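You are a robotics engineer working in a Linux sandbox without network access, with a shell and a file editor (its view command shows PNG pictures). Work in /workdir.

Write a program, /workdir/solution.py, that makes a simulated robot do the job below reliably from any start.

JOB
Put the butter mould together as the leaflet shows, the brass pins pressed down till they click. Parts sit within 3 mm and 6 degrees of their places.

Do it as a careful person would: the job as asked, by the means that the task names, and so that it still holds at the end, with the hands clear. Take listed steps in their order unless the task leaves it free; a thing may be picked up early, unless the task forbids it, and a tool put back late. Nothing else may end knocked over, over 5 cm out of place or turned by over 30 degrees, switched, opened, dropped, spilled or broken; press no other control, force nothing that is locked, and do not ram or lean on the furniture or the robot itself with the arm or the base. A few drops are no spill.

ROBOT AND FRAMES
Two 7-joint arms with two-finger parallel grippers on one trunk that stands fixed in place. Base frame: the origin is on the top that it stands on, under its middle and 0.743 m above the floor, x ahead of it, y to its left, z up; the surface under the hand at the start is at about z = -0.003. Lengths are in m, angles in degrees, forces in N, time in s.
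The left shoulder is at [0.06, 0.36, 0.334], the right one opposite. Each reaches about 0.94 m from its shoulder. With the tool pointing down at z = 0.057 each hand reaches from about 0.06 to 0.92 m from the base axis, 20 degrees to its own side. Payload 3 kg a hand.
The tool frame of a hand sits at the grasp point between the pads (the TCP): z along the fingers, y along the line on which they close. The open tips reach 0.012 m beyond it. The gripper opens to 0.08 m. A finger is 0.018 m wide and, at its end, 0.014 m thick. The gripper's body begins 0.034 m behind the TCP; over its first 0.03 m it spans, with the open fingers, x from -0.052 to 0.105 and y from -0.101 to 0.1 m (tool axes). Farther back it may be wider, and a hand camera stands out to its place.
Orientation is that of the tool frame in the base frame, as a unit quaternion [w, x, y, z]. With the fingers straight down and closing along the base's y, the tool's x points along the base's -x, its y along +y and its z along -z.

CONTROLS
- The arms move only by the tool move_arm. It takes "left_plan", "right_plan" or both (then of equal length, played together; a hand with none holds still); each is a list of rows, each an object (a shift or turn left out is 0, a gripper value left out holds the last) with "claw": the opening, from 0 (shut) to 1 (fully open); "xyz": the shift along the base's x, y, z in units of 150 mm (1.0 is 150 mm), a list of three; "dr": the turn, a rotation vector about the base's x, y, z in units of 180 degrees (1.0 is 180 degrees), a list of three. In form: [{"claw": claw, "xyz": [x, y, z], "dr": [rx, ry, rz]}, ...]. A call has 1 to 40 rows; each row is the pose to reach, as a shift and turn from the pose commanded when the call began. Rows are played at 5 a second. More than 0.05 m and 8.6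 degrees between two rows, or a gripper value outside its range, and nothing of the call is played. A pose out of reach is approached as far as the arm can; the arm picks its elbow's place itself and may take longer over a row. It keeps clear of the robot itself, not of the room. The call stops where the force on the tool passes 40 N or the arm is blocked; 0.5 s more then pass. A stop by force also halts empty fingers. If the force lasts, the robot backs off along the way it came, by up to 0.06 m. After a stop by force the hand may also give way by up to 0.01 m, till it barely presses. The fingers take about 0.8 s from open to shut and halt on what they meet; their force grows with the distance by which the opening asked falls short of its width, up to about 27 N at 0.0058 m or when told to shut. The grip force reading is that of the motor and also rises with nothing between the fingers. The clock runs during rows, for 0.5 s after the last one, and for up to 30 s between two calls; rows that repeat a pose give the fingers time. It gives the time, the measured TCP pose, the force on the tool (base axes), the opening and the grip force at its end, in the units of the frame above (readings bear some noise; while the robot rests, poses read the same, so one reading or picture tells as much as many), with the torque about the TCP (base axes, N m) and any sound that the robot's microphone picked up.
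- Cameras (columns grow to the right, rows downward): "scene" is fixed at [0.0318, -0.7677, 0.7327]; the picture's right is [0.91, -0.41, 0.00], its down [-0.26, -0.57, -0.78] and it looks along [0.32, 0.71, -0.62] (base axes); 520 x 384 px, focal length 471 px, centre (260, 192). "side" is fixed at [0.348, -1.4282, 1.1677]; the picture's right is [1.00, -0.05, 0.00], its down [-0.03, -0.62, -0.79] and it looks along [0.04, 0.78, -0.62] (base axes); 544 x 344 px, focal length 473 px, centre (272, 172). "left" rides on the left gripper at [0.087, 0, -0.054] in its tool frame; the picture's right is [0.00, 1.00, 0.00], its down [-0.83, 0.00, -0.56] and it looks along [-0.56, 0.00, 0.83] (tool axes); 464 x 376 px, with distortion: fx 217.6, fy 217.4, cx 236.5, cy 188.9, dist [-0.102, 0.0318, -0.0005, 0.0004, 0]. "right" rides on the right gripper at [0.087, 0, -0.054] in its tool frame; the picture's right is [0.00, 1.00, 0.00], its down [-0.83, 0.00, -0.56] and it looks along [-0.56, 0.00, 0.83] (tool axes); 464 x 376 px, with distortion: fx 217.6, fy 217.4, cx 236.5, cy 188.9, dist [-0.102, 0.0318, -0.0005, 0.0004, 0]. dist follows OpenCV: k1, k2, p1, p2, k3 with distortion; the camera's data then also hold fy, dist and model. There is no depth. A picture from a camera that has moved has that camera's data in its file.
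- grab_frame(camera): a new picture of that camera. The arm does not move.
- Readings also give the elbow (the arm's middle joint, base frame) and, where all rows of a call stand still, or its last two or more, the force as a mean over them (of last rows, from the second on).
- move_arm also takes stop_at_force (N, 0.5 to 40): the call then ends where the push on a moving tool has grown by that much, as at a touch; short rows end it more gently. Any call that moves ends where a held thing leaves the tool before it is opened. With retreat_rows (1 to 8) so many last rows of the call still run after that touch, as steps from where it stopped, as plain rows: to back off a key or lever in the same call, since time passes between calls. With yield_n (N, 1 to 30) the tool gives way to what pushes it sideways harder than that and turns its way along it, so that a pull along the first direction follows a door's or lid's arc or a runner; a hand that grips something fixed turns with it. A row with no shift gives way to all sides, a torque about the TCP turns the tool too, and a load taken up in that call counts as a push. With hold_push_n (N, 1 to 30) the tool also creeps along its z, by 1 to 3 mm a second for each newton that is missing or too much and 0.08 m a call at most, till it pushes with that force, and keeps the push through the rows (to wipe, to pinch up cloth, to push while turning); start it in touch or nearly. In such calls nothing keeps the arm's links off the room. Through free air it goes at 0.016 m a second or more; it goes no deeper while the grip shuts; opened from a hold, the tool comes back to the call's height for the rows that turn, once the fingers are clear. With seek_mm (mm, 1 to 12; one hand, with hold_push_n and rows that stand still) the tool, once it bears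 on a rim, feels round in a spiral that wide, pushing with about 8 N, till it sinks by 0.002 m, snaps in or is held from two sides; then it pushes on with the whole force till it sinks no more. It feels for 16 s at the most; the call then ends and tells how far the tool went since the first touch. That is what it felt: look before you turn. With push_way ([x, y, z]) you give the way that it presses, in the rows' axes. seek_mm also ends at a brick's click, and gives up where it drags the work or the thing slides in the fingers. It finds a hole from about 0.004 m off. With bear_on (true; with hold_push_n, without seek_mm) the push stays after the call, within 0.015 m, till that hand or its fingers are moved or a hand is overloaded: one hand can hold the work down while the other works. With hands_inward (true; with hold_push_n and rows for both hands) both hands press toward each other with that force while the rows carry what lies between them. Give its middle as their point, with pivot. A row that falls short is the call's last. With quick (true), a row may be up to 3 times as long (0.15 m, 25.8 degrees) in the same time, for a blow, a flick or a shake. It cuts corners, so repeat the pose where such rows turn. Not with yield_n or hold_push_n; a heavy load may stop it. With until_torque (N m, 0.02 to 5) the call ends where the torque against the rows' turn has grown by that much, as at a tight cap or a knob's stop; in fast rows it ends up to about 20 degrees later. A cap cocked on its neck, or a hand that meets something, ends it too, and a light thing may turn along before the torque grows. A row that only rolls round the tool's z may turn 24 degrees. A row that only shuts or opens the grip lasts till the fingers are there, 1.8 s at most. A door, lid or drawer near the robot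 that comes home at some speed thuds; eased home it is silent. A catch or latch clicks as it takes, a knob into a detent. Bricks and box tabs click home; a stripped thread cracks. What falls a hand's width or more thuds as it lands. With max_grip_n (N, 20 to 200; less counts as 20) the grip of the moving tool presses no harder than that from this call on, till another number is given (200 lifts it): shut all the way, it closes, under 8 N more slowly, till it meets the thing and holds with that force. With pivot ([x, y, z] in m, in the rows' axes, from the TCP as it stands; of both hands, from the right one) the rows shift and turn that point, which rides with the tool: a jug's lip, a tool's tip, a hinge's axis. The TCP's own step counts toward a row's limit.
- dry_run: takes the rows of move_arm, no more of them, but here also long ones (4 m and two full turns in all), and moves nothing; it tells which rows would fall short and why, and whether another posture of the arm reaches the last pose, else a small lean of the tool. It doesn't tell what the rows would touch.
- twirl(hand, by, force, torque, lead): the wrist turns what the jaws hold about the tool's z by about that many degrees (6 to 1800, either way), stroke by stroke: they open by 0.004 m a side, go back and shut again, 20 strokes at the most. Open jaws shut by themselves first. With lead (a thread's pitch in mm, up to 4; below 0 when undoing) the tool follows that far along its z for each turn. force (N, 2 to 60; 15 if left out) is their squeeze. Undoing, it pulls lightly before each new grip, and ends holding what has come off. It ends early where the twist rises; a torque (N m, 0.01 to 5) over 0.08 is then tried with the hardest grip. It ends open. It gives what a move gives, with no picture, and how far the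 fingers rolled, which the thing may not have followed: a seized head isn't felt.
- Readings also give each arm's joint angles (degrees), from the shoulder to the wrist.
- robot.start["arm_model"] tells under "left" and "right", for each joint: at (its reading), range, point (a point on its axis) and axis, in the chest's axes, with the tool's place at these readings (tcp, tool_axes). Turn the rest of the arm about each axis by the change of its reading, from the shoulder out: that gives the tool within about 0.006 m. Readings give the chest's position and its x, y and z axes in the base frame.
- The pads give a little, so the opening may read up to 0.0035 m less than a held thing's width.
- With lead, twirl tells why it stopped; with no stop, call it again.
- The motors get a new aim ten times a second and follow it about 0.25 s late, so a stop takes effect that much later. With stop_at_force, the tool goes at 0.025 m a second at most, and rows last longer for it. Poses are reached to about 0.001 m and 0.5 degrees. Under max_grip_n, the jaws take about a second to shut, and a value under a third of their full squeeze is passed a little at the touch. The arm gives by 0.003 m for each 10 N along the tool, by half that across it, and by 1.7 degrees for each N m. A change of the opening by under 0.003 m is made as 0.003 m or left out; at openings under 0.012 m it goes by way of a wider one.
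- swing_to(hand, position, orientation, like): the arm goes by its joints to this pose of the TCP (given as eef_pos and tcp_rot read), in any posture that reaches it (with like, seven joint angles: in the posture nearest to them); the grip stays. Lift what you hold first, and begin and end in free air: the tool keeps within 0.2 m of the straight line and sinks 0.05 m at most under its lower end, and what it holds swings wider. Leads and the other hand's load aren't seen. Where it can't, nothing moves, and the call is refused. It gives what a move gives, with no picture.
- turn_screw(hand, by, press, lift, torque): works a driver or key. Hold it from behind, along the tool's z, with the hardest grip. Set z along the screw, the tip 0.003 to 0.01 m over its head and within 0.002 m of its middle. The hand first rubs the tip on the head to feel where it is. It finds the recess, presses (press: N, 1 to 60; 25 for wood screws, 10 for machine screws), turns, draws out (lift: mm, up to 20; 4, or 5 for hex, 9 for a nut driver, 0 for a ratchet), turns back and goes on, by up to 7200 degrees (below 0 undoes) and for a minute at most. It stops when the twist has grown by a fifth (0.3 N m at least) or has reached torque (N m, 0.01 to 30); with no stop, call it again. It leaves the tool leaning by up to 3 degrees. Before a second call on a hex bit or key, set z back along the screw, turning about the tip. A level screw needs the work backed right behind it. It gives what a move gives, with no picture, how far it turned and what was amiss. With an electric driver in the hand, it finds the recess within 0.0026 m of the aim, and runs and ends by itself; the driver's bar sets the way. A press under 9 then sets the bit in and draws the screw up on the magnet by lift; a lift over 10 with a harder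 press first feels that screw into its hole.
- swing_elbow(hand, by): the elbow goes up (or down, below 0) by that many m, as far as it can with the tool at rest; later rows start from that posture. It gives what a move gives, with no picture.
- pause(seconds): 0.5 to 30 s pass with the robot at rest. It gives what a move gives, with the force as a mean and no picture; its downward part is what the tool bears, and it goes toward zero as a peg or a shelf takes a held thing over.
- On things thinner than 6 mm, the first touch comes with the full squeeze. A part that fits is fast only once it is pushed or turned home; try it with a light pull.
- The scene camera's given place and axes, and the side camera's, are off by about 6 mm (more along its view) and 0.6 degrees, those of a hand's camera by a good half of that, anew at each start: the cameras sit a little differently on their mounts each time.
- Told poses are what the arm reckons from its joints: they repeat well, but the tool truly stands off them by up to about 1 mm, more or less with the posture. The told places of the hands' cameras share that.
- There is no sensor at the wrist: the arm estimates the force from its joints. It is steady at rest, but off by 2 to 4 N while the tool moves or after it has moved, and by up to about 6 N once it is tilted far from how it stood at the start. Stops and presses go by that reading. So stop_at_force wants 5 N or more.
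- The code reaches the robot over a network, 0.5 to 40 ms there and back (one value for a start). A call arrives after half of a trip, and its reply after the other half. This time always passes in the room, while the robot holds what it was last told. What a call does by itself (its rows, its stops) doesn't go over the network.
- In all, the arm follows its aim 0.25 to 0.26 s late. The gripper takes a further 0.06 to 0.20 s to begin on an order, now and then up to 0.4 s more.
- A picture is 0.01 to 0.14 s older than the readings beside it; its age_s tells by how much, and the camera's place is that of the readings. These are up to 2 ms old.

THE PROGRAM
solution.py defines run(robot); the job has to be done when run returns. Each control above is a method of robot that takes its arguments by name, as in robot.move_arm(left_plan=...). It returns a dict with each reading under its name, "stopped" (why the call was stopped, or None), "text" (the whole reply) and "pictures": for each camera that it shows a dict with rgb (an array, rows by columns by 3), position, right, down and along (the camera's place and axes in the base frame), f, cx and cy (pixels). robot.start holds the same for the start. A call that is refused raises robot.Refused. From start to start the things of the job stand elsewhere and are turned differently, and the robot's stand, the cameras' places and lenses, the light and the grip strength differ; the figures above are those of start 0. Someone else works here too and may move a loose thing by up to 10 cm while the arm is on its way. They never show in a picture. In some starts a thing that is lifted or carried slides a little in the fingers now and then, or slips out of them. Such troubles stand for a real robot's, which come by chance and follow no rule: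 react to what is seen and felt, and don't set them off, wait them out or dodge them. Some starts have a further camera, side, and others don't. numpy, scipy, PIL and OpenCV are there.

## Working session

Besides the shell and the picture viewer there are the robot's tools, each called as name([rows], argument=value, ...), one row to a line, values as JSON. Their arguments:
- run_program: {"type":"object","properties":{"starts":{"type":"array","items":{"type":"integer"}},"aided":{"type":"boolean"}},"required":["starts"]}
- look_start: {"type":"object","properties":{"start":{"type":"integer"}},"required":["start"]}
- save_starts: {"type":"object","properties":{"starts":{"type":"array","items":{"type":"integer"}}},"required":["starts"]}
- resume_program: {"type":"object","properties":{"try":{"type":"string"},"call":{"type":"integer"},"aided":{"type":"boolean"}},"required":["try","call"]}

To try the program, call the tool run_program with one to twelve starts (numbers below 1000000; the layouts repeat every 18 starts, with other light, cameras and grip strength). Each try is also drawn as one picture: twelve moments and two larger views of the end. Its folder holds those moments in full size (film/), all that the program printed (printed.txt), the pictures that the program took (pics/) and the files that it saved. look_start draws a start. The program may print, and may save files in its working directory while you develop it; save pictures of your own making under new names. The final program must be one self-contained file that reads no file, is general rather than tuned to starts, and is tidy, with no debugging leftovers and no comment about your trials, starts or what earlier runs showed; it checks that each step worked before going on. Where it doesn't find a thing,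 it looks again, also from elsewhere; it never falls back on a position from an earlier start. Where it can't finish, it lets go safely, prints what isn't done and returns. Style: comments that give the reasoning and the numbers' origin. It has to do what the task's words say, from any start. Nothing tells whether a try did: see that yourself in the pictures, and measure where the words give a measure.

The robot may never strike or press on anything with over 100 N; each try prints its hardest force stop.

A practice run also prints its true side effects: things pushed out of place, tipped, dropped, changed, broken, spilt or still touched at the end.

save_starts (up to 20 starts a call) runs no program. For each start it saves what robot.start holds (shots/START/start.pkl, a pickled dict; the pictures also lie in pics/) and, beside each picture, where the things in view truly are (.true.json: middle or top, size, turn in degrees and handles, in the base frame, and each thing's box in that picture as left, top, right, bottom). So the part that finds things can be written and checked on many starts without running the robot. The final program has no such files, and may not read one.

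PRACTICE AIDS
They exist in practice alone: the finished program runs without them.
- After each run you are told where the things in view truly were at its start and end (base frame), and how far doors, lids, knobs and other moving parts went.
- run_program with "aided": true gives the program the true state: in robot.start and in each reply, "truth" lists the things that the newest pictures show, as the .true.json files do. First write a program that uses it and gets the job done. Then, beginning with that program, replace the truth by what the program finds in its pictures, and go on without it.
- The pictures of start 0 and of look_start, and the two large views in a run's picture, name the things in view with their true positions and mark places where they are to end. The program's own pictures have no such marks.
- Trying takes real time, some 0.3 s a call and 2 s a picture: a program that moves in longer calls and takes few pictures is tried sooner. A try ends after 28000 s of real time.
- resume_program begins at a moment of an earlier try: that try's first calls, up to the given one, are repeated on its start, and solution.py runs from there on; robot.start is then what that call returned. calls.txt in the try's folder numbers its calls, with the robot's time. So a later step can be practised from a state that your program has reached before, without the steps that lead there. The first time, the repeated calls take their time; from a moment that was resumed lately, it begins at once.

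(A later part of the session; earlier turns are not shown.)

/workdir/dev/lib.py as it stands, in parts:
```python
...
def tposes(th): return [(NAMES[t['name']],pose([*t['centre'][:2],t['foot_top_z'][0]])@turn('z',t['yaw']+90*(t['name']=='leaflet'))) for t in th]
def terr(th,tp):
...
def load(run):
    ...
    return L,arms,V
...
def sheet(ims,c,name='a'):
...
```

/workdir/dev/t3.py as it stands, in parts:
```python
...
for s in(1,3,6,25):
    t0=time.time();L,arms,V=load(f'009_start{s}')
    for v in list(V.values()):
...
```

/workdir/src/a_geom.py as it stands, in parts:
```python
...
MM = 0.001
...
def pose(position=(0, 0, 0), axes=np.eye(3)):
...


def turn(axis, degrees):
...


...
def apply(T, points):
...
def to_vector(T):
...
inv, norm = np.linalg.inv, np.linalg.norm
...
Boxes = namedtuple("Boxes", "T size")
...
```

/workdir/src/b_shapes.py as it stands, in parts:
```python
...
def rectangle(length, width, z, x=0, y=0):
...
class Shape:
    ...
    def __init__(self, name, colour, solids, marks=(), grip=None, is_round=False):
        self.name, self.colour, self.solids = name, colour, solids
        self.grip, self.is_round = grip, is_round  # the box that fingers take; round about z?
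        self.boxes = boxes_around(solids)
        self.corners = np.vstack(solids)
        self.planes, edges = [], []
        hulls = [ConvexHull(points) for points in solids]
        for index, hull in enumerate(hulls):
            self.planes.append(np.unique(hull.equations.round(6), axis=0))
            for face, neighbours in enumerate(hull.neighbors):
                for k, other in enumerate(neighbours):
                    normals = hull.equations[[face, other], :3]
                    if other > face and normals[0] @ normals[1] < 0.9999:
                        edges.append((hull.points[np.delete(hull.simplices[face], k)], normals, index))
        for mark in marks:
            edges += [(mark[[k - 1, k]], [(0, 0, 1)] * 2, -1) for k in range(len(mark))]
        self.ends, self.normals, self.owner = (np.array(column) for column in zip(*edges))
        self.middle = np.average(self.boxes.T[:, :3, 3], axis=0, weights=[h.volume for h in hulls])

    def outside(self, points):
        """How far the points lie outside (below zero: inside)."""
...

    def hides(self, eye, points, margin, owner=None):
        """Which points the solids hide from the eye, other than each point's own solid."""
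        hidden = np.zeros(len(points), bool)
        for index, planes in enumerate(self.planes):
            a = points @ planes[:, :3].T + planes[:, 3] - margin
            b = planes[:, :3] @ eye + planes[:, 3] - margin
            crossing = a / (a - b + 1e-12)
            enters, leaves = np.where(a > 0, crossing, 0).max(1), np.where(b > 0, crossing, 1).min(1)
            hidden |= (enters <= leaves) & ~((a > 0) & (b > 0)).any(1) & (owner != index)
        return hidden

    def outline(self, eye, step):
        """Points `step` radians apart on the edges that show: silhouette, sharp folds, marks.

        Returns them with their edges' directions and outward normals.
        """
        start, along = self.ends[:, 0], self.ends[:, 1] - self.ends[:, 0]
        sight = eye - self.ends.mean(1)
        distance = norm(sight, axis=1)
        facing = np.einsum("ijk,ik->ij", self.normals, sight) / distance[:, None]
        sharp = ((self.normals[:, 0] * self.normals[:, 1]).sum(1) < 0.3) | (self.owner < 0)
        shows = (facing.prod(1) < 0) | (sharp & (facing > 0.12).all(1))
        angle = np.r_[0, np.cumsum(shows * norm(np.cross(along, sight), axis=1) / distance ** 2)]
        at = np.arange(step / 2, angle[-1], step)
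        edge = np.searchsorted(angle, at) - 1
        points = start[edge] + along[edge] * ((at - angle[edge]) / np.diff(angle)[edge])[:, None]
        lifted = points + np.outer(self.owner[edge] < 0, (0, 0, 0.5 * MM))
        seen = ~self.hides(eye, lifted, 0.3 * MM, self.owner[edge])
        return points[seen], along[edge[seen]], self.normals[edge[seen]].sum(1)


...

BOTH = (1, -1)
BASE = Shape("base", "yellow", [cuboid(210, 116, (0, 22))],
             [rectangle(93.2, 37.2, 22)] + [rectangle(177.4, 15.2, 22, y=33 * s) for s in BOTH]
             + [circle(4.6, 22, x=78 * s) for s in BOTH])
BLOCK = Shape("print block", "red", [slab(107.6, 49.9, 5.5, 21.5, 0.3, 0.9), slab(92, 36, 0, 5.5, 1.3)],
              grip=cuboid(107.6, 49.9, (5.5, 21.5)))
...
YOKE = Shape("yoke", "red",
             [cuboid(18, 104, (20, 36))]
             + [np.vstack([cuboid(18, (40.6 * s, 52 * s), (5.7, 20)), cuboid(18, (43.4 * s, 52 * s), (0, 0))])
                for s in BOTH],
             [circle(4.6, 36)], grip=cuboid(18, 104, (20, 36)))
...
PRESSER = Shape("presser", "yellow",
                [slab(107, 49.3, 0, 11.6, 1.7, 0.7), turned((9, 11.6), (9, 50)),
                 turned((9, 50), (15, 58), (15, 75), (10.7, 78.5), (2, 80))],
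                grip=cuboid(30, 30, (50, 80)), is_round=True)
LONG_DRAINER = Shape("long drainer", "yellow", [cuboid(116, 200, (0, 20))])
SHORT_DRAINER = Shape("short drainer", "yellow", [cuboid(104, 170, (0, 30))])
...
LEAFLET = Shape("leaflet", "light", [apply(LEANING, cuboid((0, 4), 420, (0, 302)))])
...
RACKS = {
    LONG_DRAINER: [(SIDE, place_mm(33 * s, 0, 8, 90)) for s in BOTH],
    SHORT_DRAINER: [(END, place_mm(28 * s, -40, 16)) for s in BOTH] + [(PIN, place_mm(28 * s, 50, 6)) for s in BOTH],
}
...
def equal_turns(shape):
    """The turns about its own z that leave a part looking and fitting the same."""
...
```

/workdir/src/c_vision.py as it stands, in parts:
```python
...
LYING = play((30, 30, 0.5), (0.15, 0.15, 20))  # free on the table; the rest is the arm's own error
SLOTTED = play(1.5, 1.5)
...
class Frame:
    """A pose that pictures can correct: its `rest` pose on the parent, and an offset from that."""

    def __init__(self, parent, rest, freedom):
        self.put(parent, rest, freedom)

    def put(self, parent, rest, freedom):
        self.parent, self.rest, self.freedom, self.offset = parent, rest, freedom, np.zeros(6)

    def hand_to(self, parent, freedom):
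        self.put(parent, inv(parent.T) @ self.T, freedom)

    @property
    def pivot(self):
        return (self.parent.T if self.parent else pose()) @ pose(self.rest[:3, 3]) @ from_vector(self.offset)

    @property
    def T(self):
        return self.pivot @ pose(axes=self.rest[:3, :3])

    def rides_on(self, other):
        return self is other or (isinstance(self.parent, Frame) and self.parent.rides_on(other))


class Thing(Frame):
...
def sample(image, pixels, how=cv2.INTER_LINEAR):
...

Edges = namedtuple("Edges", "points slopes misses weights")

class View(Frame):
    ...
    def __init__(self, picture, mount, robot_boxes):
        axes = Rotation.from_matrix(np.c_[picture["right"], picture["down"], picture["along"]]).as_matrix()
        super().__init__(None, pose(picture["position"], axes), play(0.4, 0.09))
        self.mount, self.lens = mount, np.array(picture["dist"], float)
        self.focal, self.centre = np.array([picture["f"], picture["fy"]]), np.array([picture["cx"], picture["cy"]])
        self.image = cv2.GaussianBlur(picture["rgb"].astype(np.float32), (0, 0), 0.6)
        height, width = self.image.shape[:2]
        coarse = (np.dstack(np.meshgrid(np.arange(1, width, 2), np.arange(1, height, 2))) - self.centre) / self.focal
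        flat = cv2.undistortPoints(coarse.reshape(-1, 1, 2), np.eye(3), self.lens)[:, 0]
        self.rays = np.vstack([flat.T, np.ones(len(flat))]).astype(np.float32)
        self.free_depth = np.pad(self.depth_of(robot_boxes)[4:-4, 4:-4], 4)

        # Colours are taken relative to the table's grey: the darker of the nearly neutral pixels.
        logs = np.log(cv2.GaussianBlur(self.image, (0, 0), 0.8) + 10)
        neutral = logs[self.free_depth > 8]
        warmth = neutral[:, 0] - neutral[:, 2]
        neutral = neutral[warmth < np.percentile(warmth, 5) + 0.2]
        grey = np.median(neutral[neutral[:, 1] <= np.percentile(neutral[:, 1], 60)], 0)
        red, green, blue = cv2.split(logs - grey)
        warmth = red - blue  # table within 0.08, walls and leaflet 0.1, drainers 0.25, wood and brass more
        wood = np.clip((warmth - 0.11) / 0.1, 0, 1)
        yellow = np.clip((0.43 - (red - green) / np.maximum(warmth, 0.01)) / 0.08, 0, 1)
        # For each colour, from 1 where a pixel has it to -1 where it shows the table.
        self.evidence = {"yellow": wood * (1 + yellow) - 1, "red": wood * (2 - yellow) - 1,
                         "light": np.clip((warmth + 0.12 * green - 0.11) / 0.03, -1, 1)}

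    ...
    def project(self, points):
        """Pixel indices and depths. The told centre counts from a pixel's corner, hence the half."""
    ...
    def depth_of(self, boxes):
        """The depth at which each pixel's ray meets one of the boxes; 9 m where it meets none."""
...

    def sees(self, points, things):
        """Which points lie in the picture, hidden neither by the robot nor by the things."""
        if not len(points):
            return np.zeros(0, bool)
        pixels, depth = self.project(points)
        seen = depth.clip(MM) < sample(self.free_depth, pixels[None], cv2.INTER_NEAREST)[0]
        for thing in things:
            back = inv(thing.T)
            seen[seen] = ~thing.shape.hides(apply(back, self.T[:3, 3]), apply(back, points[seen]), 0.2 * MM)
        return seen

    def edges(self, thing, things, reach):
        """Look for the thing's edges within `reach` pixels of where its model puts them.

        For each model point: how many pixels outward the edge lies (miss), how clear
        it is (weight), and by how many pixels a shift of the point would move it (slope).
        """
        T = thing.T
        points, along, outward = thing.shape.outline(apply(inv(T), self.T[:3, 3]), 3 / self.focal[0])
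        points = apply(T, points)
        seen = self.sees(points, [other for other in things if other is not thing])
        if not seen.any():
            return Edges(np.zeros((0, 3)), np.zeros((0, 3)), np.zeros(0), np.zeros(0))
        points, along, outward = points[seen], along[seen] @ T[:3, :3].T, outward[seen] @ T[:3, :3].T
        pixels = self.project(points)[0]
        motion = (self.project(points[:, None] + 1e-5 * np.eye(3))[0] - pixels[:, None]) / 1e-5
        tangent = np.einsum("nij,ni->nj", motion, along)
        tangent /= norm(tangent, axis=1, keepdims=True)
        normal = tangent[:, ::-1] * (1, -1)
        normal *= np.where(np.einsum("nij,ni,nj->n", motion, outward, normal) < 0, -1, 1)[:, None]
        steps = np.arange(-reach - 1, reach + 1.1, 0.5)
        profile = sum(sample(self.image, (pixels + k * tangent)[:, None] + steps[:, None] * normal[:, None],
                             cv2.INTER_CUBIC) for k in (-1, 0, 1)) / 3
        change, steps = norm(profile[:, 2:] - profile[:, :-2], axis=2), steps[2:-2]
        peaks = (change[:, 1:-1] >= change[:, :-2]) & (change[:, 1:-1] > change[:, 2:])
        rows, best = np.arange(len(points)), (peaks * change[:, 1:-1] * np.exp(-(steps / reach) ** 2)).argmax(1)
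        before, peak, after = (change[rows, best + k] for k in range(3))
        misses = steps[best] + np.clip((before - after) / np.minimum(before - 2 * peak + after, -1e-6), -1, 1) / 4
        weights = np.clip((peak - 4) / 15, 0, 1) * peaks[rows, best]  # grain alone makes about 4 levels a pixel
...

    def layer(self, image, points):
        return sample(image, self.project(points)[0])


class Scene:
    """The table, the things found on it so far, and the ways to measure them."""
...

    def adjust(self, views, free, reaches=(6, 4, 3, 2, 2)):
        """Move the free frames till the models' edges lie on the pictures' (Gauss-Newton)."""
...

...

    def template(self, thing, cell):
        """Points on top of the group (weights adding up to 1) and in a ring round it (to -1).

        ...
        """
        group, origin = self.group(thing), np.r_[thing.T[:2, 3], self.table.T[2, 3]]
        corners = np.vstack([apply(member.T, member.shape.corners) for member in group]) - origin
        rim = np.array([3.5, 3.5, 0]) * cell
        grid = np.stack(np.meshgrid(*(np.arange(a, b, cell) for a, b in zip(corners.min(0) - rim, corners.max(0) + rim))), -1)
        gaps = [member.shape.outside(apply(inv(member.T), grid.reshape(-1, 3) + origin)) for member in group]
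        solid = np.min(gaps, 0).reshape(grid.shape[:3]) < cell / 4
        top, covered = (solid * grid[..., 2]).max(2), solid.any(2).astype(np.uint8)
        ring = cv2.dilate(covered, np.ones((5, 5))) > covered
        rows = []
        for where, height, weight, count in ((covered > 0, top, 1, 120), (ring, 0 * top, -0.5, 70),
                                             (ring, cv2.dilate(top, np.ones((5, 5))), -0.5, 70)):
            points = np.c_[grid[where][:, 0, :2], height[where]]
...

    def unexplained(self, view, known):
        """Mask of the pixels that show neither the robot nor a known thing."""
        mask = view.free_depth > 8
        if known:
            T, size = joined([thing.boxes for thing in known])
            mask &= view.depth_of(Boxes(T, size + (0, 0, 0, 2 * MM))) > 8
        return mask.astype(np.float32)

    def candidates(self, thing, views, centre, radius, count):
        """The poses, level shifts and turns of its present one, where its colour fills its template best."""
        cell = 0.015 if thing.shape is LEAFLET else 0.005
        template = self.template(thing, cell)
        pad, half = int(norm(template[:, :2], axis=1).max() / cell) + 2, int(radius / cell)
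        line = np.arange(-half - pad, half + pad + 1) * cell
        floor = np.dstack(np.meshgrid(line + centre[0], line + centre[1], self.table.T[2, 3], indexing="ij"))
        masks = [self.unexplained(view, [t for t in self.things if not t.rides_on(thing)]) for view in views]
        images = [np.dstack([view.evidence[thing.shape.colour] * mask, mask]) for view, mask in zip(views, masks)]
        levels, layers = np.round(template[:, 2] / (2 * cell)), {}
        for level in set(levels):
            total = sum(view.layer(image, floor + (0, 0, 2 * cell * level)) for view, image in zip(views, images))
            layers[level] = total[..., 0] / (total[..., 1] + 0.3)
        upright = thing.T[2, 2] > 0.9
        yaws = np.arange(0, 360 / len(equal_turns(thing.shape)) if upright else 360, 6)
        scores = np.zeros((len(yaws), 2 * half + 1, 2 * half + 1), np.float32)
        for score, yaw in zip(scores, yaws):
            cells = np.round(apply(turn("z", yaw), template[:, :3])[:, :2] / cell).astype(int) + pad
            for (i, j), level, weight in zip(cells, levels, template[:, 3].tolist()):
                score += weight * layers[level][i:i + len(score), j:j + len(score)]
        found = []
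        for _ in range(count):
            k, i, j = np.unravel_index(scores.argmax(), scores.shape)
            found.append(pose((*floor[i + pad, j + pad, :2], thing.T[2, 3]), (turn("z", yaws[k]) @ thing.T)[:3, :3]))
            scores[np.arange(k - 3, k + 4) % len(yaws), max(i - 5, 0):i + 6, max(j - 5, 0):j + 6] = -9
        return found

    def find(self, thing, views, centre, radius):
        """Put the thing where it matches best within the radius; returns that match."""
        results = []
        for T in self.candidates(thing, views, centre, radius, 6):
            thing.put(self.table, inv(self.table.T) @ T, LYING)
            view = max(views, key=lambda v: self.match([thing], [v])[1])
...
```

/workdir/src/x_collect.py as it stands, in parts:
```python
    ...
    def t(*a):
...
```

View /workdir/dev/a.png

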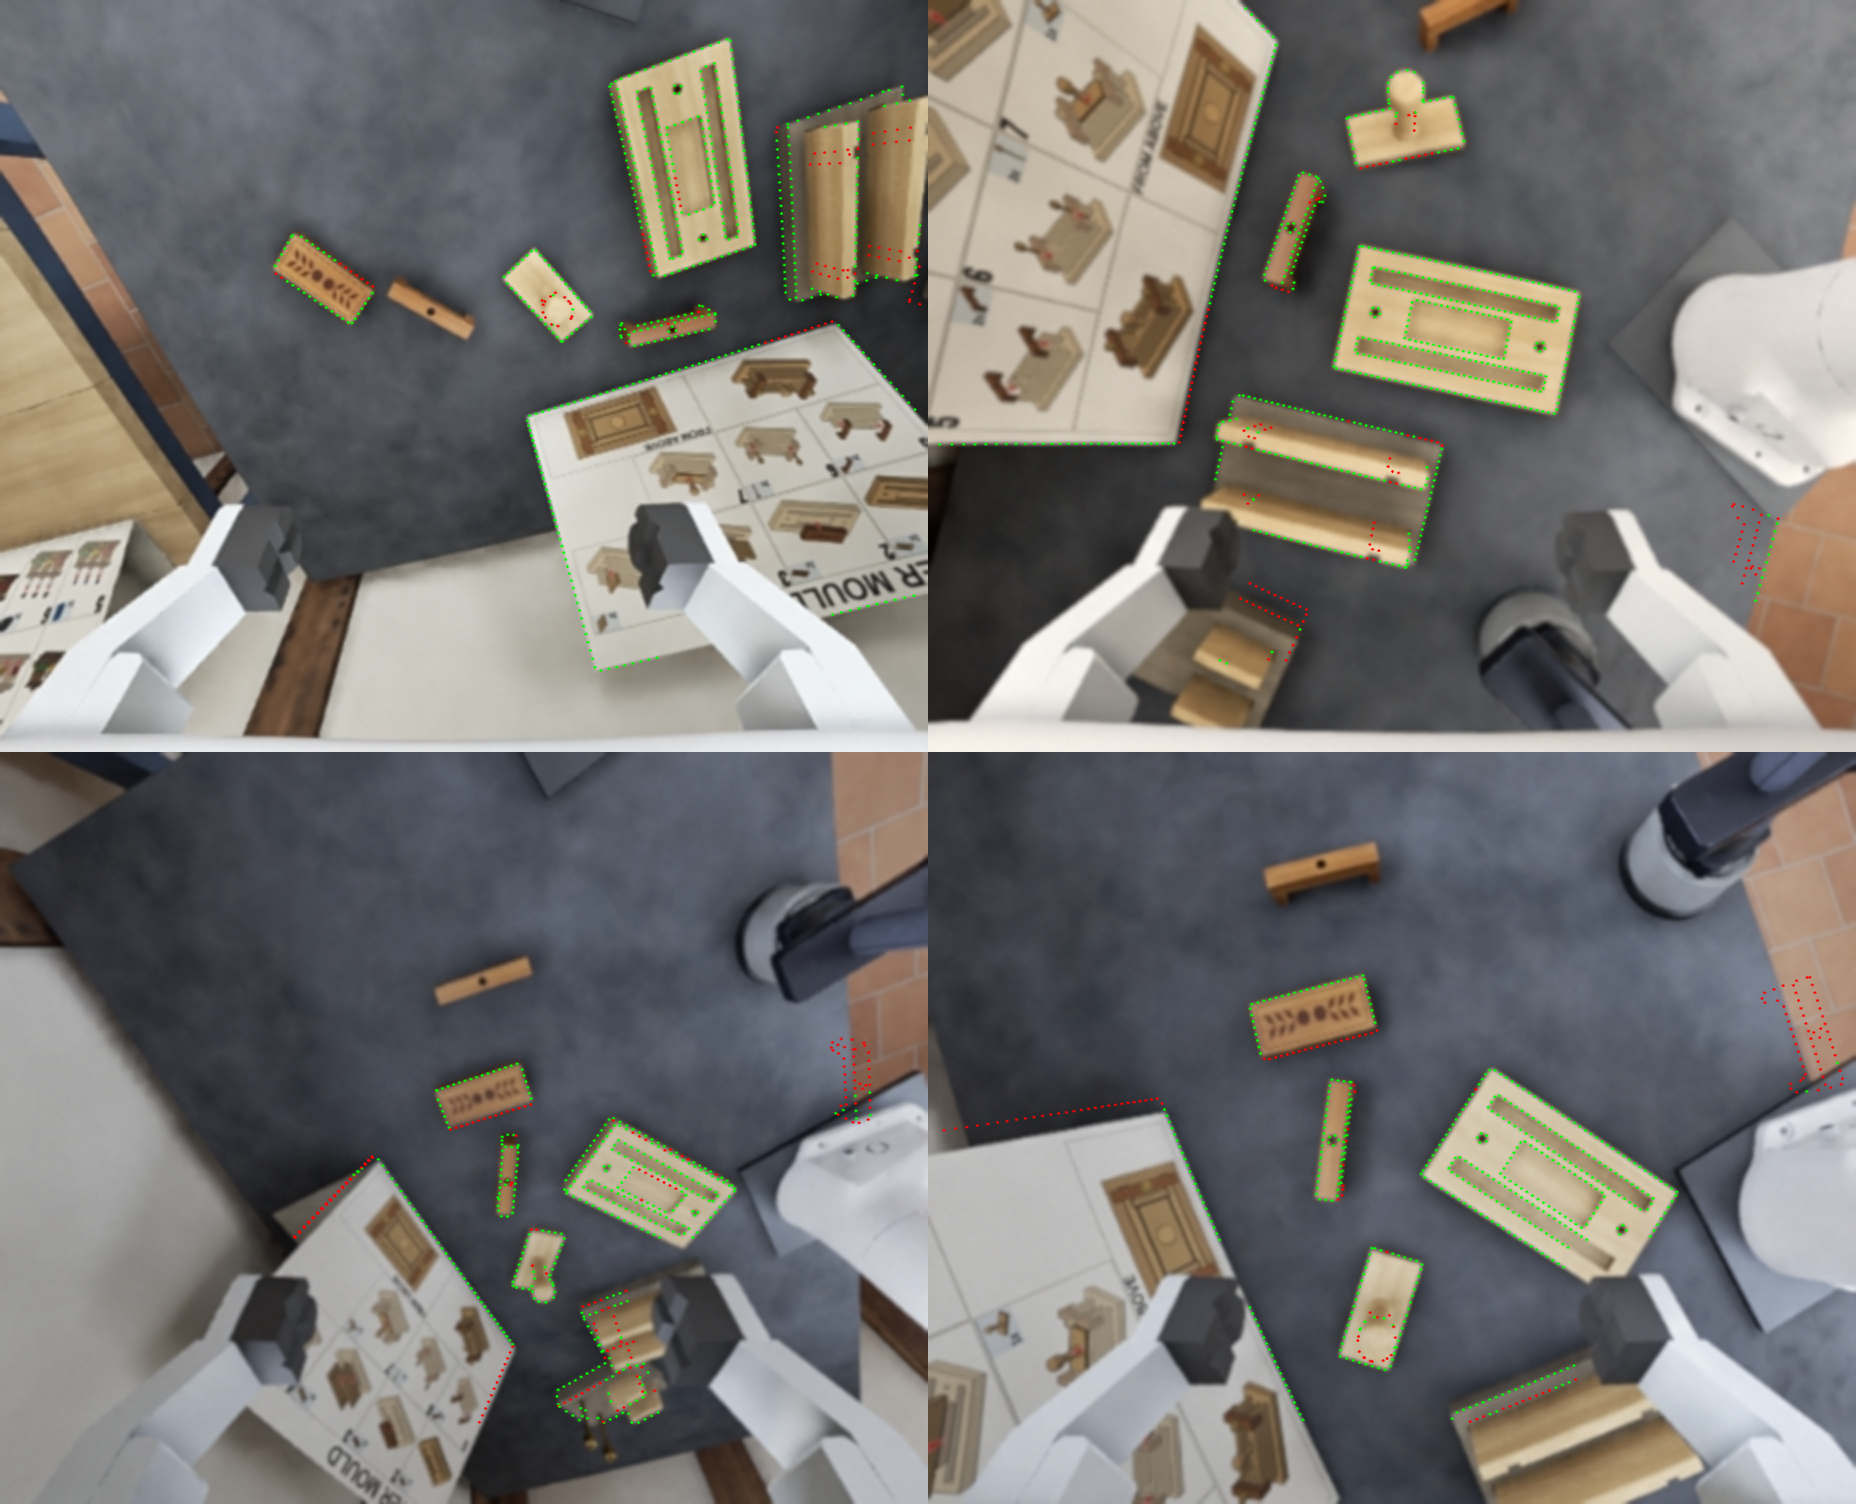

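```bash
cd /workdir; python - <<'E'
s=open('/workdir/src/c_vision.py').read()
def rep(a,b,new,incl=False):
    global s
    i=s.index(a);j=s.index(b,i) if b else len(s)
    s=s[:i]+new+s[j:]
rep("        yellow = np.clip((0.43","\n    @property\n    def T(self):\n        return self.rest @",
'''        reddish = np.clip(((red - green) / np.maximum(warmth, 0.01) - 0.33) / 0.08, 0, 1)  # pale 0.32, red 0.42
        # For each colour, from 1 where a pixel has it to 0 where it shows the table.
        self.evidence = {"yellow": wood * (1 - 0.25 * reddish), "red": wood * (0.6 + 0.4 * reddish),
                         "light": np.clip((warmth + 0.12 * green - 0.08) / 0.06, 0, 1)}
''')
s=s.replace('"points slopes misses weights")','"points slopes misses weights colours")')
rep("    def sees(self","    def edges(",'''    def behind(self, points, things):
        """Which points the things hide."""
        hidden, eye = np.zeros(len(points), bool), self.T[:3, 3]
        for thing in things:
            back = inv(thing.T)
            hidden |= thing.shape.hides(apply(back, eye), apply(back, points))
        return hidden

''')
rep("        For each model point: how many","    def layer(",'''        For each model point: how many pixels outward the edge lies (miss), how clear it is
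        (weight), by how many pixels a shift of the point would move it (slope), and whether
        the colours on its two sides are the expected ones.
        """
        T, eye = thing.T, self.T[:3, 3]
        points, along, outward = thing.shape.outline(apply(inv(T), eye), 3 / self.focal[0])
        points = apply(T, points)
        pixels, depth = self.project(points)
        column, row = np.clip(pixels + 0.5, 0, np.array(self.free_depth.shape[::-1]) - 1).astype(int).T
        seen = depth.clip(MM) < self.free_depth[row, column]
        if seen.any():
            seen &= ~self.behind(points, [other for other in things if other is not thing])
        if not seen.any():
            return Edges(points[seen], points[seen], *np.zeros((3, 0)))
        points, pixels = points[seen], pixels[seen]
        motion = (self.project(points[:, None] + 1e-5 * np.eye(3))[0] - pixels[:, None]) / 1e-5
        tangent = np.einsum("nij,ni->nj", motion, along[seen] @ T[:3, :3].T)
        tangent /= norm(tangent, axis=1, keepdims=True)
        normal = tangent[:, ::-1] * (1, -1)
        normal *= np.where(np.einsum("nij,ni,nj->n", motion, outward[seen] @ T[:3, :3].T, normal) < 0, -1, 1)[:, None]
        slopes = np.einsum("nij,nj->ni", motion, normal)

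        def across(steps, aside=0):
            return (pixels + aside * tangent)[:, None] + steps[:, None] * normal[:, None]

        steps = np.arange(-reach - 1, reach + 1.1, 0.5)
        profile = sum(sample(self.image, across(steps, k), cv2.INTER_CUBIC) for k in (-1, 0, 1)) / 3
        change, steps = norm(profile[:, 2:] - profile[:, :-2], axis=2), steps[2:-2]
        peaks = (change[:, 1:-1] >= change[:, :-2]) & (change[:, 1:-1] > change[:, 2:])
        # Colour bleeds by about 2 pixels, so the outside is judged at 3.5: wood or table?
        beside = points + 3.5 * slopes / (slopes ** 2).sum(1, keepdims=True)
        backed = self.behind(eye + 9 * (beside - eye), [other for other in things if other.shape is not LEAFLET])
        inside, outside = (sample(self.evidence[thing.shape.colour], across(steps + k)) for k in (-1, 3.5))
        colours = inside * (1 - abs(np.minimum(2 * outside, 1) - backed[:, None]))
        best = (peaks * change[:, 1:-1] * (0.1 + colours) * np.exp(-(steps / reach) ** 2)).argmax(1)
        rows = np.arange(len(points))
        before, peak, after = (change[rows, best + k] for k in range(3))
        misses = steps[best] + np.clip((before - after) / np.minimum(before - 2 * peak + after, -1e-6), -1, 1) / 4
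        weights = np.clip((peak - 4) / 15, 0, 1) * peaks[rows, best]  # grain alone makes about 4 levels a pixel
        return Edges(points, slopes, misses, weights, colours[rows, best])

''')
rep("    def adjust(","    def template(",'''    def adjust(self, views, free, reaches=(8, 5, 3, 2, 2)):
        """Move the free frames till the models' edges lie on the pictures' (robust least squares)."""
        moving = [thing for thing in self.things if any(thing.rides_on(frame) for frame in free)]
        stiffness = np.concatenate([frame.freedom for frame in free]) ** -2
        for reach in reaches:
            rows = []
            for view, thing in itertools.product(views, moving):
                edges = view.edges(thing, self.things, reach)
                effect = np.zeros((len(edges.points), len(stiffness)))
                for k, frame in enumerate(free):
                    sign = thing.rides_on(frame) - (frame in (view, view.mount))
                    if sign:
                        T = frame.pivot if sign > 0 else view.T
                        moments = np.cross(edges.points - T[:3, 3], edges.slopes)
                        effect[:, 6 * k:6 * k + 6] = sign * np.c_[edges.slopes @ T[:3, :3], moments @ T[:3, :3]]
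                rows.append((effect, edges.misses, edges.weights * (0.2 + 0.8 * edges.colours)))
            effect, misses, weights = (np.concatenate(column) for column in zip(*rows))
            offsets, step = np.concatenate([frame.offset for frame in free]), np.zeros(len(stiffness))
            for tolerance in reach / np.array([1, 2, 4, 5]):  # what stays far off is some other edge
                weighted = effect.T * weights / (1 + ((misses - effect @ step) / tolerance) ** 2)
                step = np.linalg.solve(weighted @ effect + np.diag(stiffness), weighted @ misses - stiffness * offsets)
            for frame, offset in zip(free, (offsets + step).reshape(-1, 6)):
                frame.offset = offset

    def match(self, things, views):
        """How well the pictures bear the models out (0 to 1), and on how many edge points.

        It is the share of points that have an edge within a pixel, between the right colours.
        """
        found = [view.edges(thing, self.things, 2) for view, thing in itertools.product(views, things)]
        good = np.concatenate([(abs(e.misses) < 1) * np.minimum(3 * e.weights, 1) * e.colours for e in found])
        return good.sum() / (len(good) + 5), len(good)

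    def floor(self, centre, cells, cell):
        """A square grid on the table's plane, along its edges."""
        line = np.arange(-cells, cells + 1) * cell
        x, y, _ = apply(inv(self.table.T), centre)
        return apply(self.table.T, np.dstack(np.meshgrid(line + x, line + y, 0, indexing="ij")))

    def find_table(self, views):
        """Lay the table's rectangle over its colour, in a map of 1 cm cells round the robot."""
        floor = apply(pose((0, 0, self.table.T[2, 3])), np.dstack(np.mgrid[-150:151, -150:151, :1]) * 0.01)
        dark = np.zeros(floor.shape[:2], np.float32)
        for view in views:  # things can hide the table but not feign it, so seeing it counts double
            dark += view.layer((2 - 3 * view.evidence["light"]) * (view.free_depth > 8), floor)
        dark, best = dark.clip(-1, 1), []
        for yaw in np.arange(-90, 90, 0.5):
            turned_map = cv2.warpAffine(dark, cv2.getRotationMatrix2D((150, 150), -yaw, 1), dark.shape)
            fill = cv2.blur(turned_map, np.round(TABLE[::-1] / 0.01).astype(int))[150:]  # the robot is on its near half
            i, j = np.unravel_index(fill.argmax(), fill.shape)
            best.append((fill.max(), turn("z", yaw) @ pose((i * 0.01, j * 0.01 - 1.5, 0))))
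        fill, self.table.rest = max(best, key=lambda entry: entry[0])
        self.dark = dark  #DEV
        return fill

''')
s=s.replace("rim = np.array([3.5, 3.5, 0]) * cell","rim = np.array([4.5, 4.5, 0]) * cell")
s=s.replace("ring = cv2.dilate(covered, np.ones((5, 5))) > covered","ring = cv2.dilate(covered, np.ones((7, 7))) > cv2.dilate(covered, np.ones((3, 3)))").replace("cv2.dilate(top, np.ones((5, 5)))","cv2.dilate(top, np.ones((7, 7)))")
rep("    def unexplained(",None,'''    def unexplained(self, view, known):
        """Mask of the pixels that look onto the table and show neither the robot nor a known thing."""
        top = Boxes(self.table.T[None], np.array([[*(TABLE / 2 - 0.02), MM, 0]]))
        mask = (view.free_depth > 8) & (view.depth_of(top) < 8)
        for T, size in (thing.boxes for thing in known):
            mask &= view.depth_of(Boxes(T, size + (0, 0, 0, 3 * MM))) > 8
        return mask.astype(np.float32)

    def candidates(self, thing, views, centre, radius, count):
        """Rest poses, level shifts and turns of its own, at which its colour fills its template best."""
        cell = 0.015 if thing.shape is LEAFLET else 0.005
        template = self.template(thing, cell)
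        pad, half = int(norm(template[:, :2], axis=1).max() / cell) + 2, int(radius / cell)
        floor = self.floor(centre, half + pad, cell)
        masks = [self.unexplained(view, [t for t in self.things if not t.rides_on(thing)]) for view in views]
        images = [np.dstack([(2 * view.evidence[thing.shape.colour] - 1) * mask, mask])
                  for view, mask in zip(views, masks)]
        levels, layers = np.round(template[:, 2] / (2 * cell)), {}
        for level in set(levels):
            total = sum(view.layer(image, floor + (0, 0, 2 * cell * level)) for view, image in zip(views, images))
            layers[level] = total[..., 0] / (total[..., 1] + 0.3)
        upright = thing.T[2, 2] > 0.9 and thing.shape is not LONG_DRAINER
        yaws = np.arange(0, 360 / len(equal_turns(thing.shape)) if upright else 360, 6)
        scores = np.zeros((len(yaws), 2 * half + 1, 2 * half + 1), np.float32)
        for score, yaw in zip(scores, yaws):
            cells = np.round(apply(turn("z", yaw), template[:, :3])[:, :2] / cell).astype(int) + pad
            for (i, j), level, weight in zip(cells, levels, template[:, 3].tolist()):
                score += weight * layers[level][i:i + len(score), j:j + len(score)]
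        found = []
        for _ in range(count):
            k, i, j = np.unravel_index(scores.argmax(), scores.shape)
            x, y, _ = apply(inv(self.table.T), floor[i + pad, j + pad])
            found.append(pose((x, y, thing.rest[2, 3]), (turn("z", yaws[k]) @ thing.rest)[:3, :3]))
            scores[np.arange(k - 4, k + 5) % len(yaws), max(i - 6, 0):i + 7, max(j - 6, 0):j + 7] = -9
        return found

    def find(self, thing, views, centre, radius):
        """Put a thing that lies on the table where it matches best within the radius; returns that match."""
        results, thing.offset = [], np.zeros(6)
        for rest in self.candidates(thing, views, centre, radius, 8):
            thing.put(self.table, rest, thing.freedom)
            view = max(views, key=lambda v: self.match([thing], [v])[1])
            self.adjust([view], [thing], (10, 7, 5, 3, 2))
            results.append((self.match(self.group(thing), [view])[0], rest, thing.offset))
        match, thing.rest, thing.offset = max(results, key=lambda result: result[0])
        self.results = results  #DEV
        return match


''')
rep('''        group, origin = self.group(thing), np.r_''',"        solid = np.min(gaps",'''        origin = self.table.T @ pose((*thing.rest[:2, 3], 0))
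        group = [(member.shape, inv(origin) @ member.T) for member in self.group(thing)]
        corners, rim = np.vstack([apply(T, shape.corners) for shape, T in group]), np.array([4.5, 4.5, 0]) * cell
        grid = np.stack(np.meshgrid(*map(np.arange, corners.min(0) - rim, corners.max(0) + rim, [cell] * 3)), -1)
        gaps = [shape.outside(apply(inv(T), grid.reshape(-1, 3))) for shape, T in group]
''')
open('/workdir/src/c_vision.py','w').write(s)
s=open('/workdir/src/b_shapes.py').read()
rep("    def hides(","    def outline(",'''    def hides(self, eye, points, owner=None):
        """Which points the solids hide from the eye (or touch), other than each point's own solid."""
        hidden = np.zeros(len(points), bool)
        sight = points - eye
        if (norm(np.cross(sight, self.middle - eye), axis=1) < self.radius * norm(sight, axis=1)).any():
            for index, planes in enumerate(self.planes):
                a, b = (p @ planes[:, :3].T + planes[:, 3] - 0.3 * MM for p in (points, eye))
                crossing = a / (a - b + 1e-12)
                enters, leaves = np.where(a > 0, crossing, 0).max(1), np.where(b > 0, crossing, 1).min(1)
                hidden |= (enters <= leaves) & ~((a > 0) & (b > 0)).any(1) & (owner != index)
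        return hidden

''')
s=s.replace("self.hides(eye, lifted, 0.3 * MM, self.owner[edge])","self.hides(eye, lifted, self.owner[edge])")
s=s.replace("weights=[h.volume for h in hulls])\n","weights=[h.volume for h in hulls])\n        self.radius = norm(self.corners - self.middle, axis=1).max()\n")
s=s.replace("BOTH = (1, -1)\n","BOTH = (1, -1)\nTABLE = np.array([0.83, 1.37])  # depth and length, in m\n")
open('/workdir/src/b_shapes.py','w').write(s)
E
cat > dev/t4.py <<'E'
from lib import *
ims=[]
for s in map(int,sys.argv[1:]):
    L,arms,V=load(f'009_start{s}');V=list(V.values());tp=tposes([t for r in L for t in r[2].get('truth',[])]);sc=Scene()
    print(sc.find_table(V),to_vector(sc.table.T)*U);im=cv2.resize(((sc.dark+1)*127).astype(np.uint8),None,fx=3,fy=3);im=np.dstack([im]*3)
    cv2.polylines(im,[((apply(sc.table.T,rectangle(*TABLE*1e3,0))[:,1::-1]*100+150.5)*3).astype(np.int32)],True,(0,0,255));ims.append(im[300:,150:])
    for shape in(LEAFLET,BASE,LONG_DRAINER,SHORT_DRAINER,PRESSER,BLOCK,YOKE,YOKE):
        t0=time.time();t=Thing(shape,sc.table,pose(),LYING+(0,0,.01*(shape in(LEAFLET,BASE)),0,0,0));sc.things+=[t]+[Thing(k,t,T,SLOTTED) for k,T in RACKS.get(shape,())]
        m=sc.find(t,V,sc.table.T[:3,3],.66);print(s,shape.name,round(m,2),terr(t,tp),np.round([x[0] for x in sc.results],2),np.round([norm((x[1]-t.rest)[:3,3])*1e3 for x in sc.results]),round(time.time()-t0,1))
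        if shape is BASE:t.freedom=LYING;sc.adjust(V,[t,sc.table]+[a.mount for a in arms.values()],(12,8,5,3,2));sc.adjust(V,sc.things[:1])
    t0=time.time();sc.adjust(V,sc.things[1:]+[sc.table]+[a.mount for a in arms.values()]+V);print(time.time()-t0)
    print('  ',np.abs([terr(t,tp) for t in sc.things[1:] if terr(t,tp) is not None]).max(0),np.round([sc.match([t],V)[0] for t in sc.things],2))
    print([(a.mount.offset*U).round(2) for a in arms.values()],(sc.table.offset*U)[2])
sheet(ims[:4],2)
E
cd dev; python t4.py 1 3 6 25
```

```text
0.5069198 [ 300.74489848 -136.20758436    0.            0.            0.           30.50224667]
1 leaflet 0.66 [-4.3 -1.2  2.8  0.  -0.   0.6] [0.02 0.04 0.66 0.02 0.03 0.03 0.05 0.01] [136. 303.   0. 441. 106. 227. 361. 357.] 0.3
1 base 0.95 [ 2.3 -3.6 -0.4  0.  -0.1 -0.7] [0.95 0.33 0.6  0.16 0.6  0.1  0.12 0.11] [  0. 195.  35. 383.  35.   5.  15.  63.] 0.5
1 long drainer 0.71 [ 0.9 -0.2  1.6 -0.   0.1 -0.2] [0.58 0.71 0.16 0.18 0.34 0.06 0.16 0.42] [  5.   0. 202. 198.  40.  25. 213.  35.] 0.9
1 short drainer 0.77 [ 1.1  0.5  1.8  0.  -0.   0.1] [0.32 0.77 0.21 0.19 0.08 0.08 0.04 0.14] [  0.   0.  43.  47.   7. 754.  16.  21.] 1.3
1 presser 0.74 [-0.5  0.7  2.2 -0.  -0.   0.1] [0.74 0.73 0.49 0.71 0.17 0.25 0.49 0.36] [  0.   5. 263.  11. 154. 133. 265.  27.] 0.5
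1 print block 0.6 [-0.7  1.4  2.2 -0.  -0.  -0.3] [0.6  0.35 0.45 0.6  0.6  0.51 0.18 0.04] [  0. 418. 136.   0.   0. 265. 126. 385.] 0.5
1 yoke 0.84 [-0.8 -0.1  2.2  0.  -0.   0.1] [0.66 0.84 0.44 0.1  0.32 0.34 0.68 0.64] [283.   0.  35.   7. 327. 320. 287. 264.] 0.5
1 yoke 0.68 [ 1.2  0.6  2.2 -0.   0.  -0.3] [0.66 0.32 0.3  0.34 0.68 0.64 0.22 0.17] [ 10.  40. 289.  35.   0.  29.  51. 617.] 0.5
1.0689973831176758
   [1.3 1.4 1.2 0.2 0.3 0.6] [0.7  0.94 0.72 0.9  0.84 0.71 0.76 0.75 0.78 0.62 0.76 0.65 0.81 0.71]
[array([ 2.57, -2.75, -2.18,  0.21, -0.28, -0.13]), array([ 3.19,  0.92,  1.52,  0.28, -0.07,  0.51])] -1.0714072365419463
0.5218274 [398.79666825 204.60014025   0.           0.           0.         -11.50084711]
3 leaflet 0.52 [-19.9 -35.9  43.    0.    0.    0.6] [0.52 0.04 0.07 0.15 0.08 0.02 0.13 0.03] [  0.  95. 335. 375. 280. 447.  75. 420.] 0.3
3 base 0.97 [ 1.1 -0.1  1.2 -0.  -0.  -0.2] [0.97 0.42 0.5  0.13 0.43 0.13 0.2  0.61] [  0. 235.  46.   0. 444.  16. 235.  43.] 0.5
3 long drainer 0.61 [ 1.5  0.1 -0.  -0.   0.  -0.4] [0.53 0.61 0.21 0.09 0.21 0.07 0.19 0.37] [ 11.   0. 215.  29.  45.  18. 212.  35.] 0.9
3 short drainer 0.77 [ 1.1 -0.5  0.2  0.   0.  -0.2] [0.77 0.39 0.07 0.2  0.13 0.24 0.16 0.27] [ 0.  5.  7. 43. 15. 35.  7. 39.] 1.4
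3 presser 0.82 [-1.   0.3  0.1 -0.  -0.   0. ] [0.82 0.81 0.42 0.8  0.2  0.2  0.31 0.21] [  0.   5. 287.   5. 423. 170.  40. 276.] 0.7
3 print block 0.6 [-1.3 -0.3  0.3  0.  -0.   0.1] [0.6  0.24 0.35 0.58 0.6  0.48 0.47 0.43] [  0. 128. 113.  11.   7. 112. 282. 139.] 0.6
3 yoke 0.89 [ 2.4 -0.3  0.2  0.   0.  -0.2] [0.62 0.89 0.2  0.44 0.17 0.33 0.17 0.89] [263.  10. 257.  46. 269.  29. 254.   0.] 0.6
3 yoke 0.82 [ 0.3  0.5  0.2 -0.   0.  -0.2] [0.62 0.82 0.2  0.17 0.17 0.01 0.64 0.  ] [260.   0. 252. 267. 250. 558. 247. 567.] 0.6
1.863661766052246
   [1.4 1.5 2.  0.2 0.2 0.5] [0.45 0.93 0.6  0.9  0.91 0.81 0.76 0.77 0.62 0.6  0.8  0.81 0.   0.  ]
[array([ 0.65,  0.23,  0.32, -0.11, -0.06, -0.18]), array([-1.7 , -2.48,  3.92,  0.25, -0.16,  0.11])] -8.541678906404627
0.48165274 [ 336.13037004 -222.52275016    0.            0.            0.           12.50092077]
6 leaflet 0.54 [ 0.   0.5 -1.6  0.  -0.  -0.2] [0.01 0.04 0.54 0.06 0.02 0.   0.25 0.05] [ 90. 142.   0. 424. 200. 171. 202. 488.] 0.2
6 base 0.97 [-4.6  3.2 -2.  -0.  -0.  -0.6] [0.97 0.46 0.17 0.15 0.14 0.62 0.3  0.61] [  0. 286. 255.  16.   7.  35. 385.  35.] 0.4
6 long drainer 0.75 [-0.5 -0.2 -0.5  0.   0.1  0.1] [0.66 0.75 0.36 0.13 0.21 0.24 0.27 0.12] [  5.   0.  53.  85. 193.  59. 200.  86.] 0.8
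6 short drainer 0.71 [-0.6  0.9 -0.3 -0.  -0.  -0. ] [0.15 0.71 0.17 0.34 0.11 0.24 0.17 0.14] [  5.   0. 266.  20.   5.  50.  10.  14.] 1.3
6 presser 0.83 [-0.6 -0.3 -0.1 -0.  -0.  -0.7] [0.82 0.81 0.28 0.83 0.19 0.31 0.28 0.28] [  0.   0. 312.   0.  35. 388.  35. 313.] 0.6
6 print block 0.86 [-0.9  0.7 -0.3  0.  -0.   0.1] [0.86 0.45 0.46 0.86 0.86 0.44 0.16 0.47] [  0. 152. 244.  11.   5. 302. 152.  35.] 0.5
6 yoke 0.85 [ 0.7  1.6 -0.1 -0.   0.  -0.4] [0.85 0.84 0.25 0.6  0.33 0.3  0.84 0.14] [  0. 256.  43. 244.  40. 275. 251.  27.] 0.5
6 yoke 0.84 [ 0.   1.7 -0.1 -0.   0.  -0.1] [0.84 0.43 0.6  0.3  0.84 0.42 0.09 0.02] [  0. 256.  35.  35.   5. 153. 445. 517.] 0.5
1.106705665588379
   [1.3 1.2 2.  0.9 0.2 0.7] [0.65 0.94 0.69 0.92 0.85 0.62 0.79 0.69 0.73 0.63 0.83 0.86 0.88 0.84]
[array([ 3.61, -5.56, -0.16, -0.1 , -0.17,  0.03]), array([ 0.06, -1.22, -1.63,  0.22, -0.05,  0.25])] -8.641373288154124
0.49995968 [ 315.32168241 -178.8078203     0.            0.            0.           36.00265181]
25 leaflet 0.87 [-3.7  3.2  7.2  0.   0.  -0.5] [0.37 0.29 0.14 0.1  0.01 0.87 0.02 0.02] [166. 188. 553. 418. 480.   0. 360. 162.] 0.3
25 base 0.93 [ 3.2  1.   6.1 -0.  -0.1  0.6] [0.93 0.35 0.59 0.57 0.13 0.13 0.11 0.09] [  0. 236.  35.  35. 221.   5.  10. 223.] 0.5
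25 long drainer 0.86 [-0.4 -2.  -2.3  0.1  0.   1. ] [0.69 0.86 0.42 0.08 0.09 0.1  0.09 0.12] [  5.   0.  35. 236.   5.  27.  50.  18.] 0.9
25 short drainer 0.71 [-2.2 -1.4 -2.  -0.   0.   0. ] [0.71 0.35 0.21 0.16 0.71 0.05 0.18 0.07] [  0.   0.  56.   5.   0. 616.  52.  11.] 1.3
25 presser 0.82 [ 0.7 -0.2 -2.2  0.   0.   0.2] [0.82 0.34 0.81 0.27 0.8  0.16 0.31 0.25] [  0. 236.   5. 253.   7. 341. 226.  35.] 0.5
25 print block 0.91 [-1.   2.9 -2.1  0.  -0.  -0.2] [0.91 0.44 0.38 0.91 0.43 0.22 0.87 0.45] [  0. 374. 232.   7.  40. 216.   7. 383.] 0.5
25 yoke 0.7 [-0.8  3.6 -2.1 -0.  -0.  -0.1] [0.69 0.62 0.7  0.62 0.15 0.67 0.25 0.23] [ 20. 269.   0. 293.  36.  35. 301.  45.] 0.4
25 yoke 0.62 [ 3.2 -0.6 -2.1 -0.   0.  -0. ] [0.62 0.62 0.25 0.62 0.61 0.13 0.08 0.12] [ 25.   0.  10.  40.  14. 749. 827. 788.] 0.4
0.9486083984375
   [3.3 3.7 0.5 0.5 0.3 0.6] [0.78 0.86 0.8  0.88 0.75 0.66 0.66 0.65 0.72 0.49 0.83 0.95 0.75 0.67]
[array([-3.43, -0.09,  6.97,  0.29,  0.03,  0.09]), array([ 4.06,  0.23,  3.76, -0.04,  0.33,  0.17])] -7.9842472617009355
```

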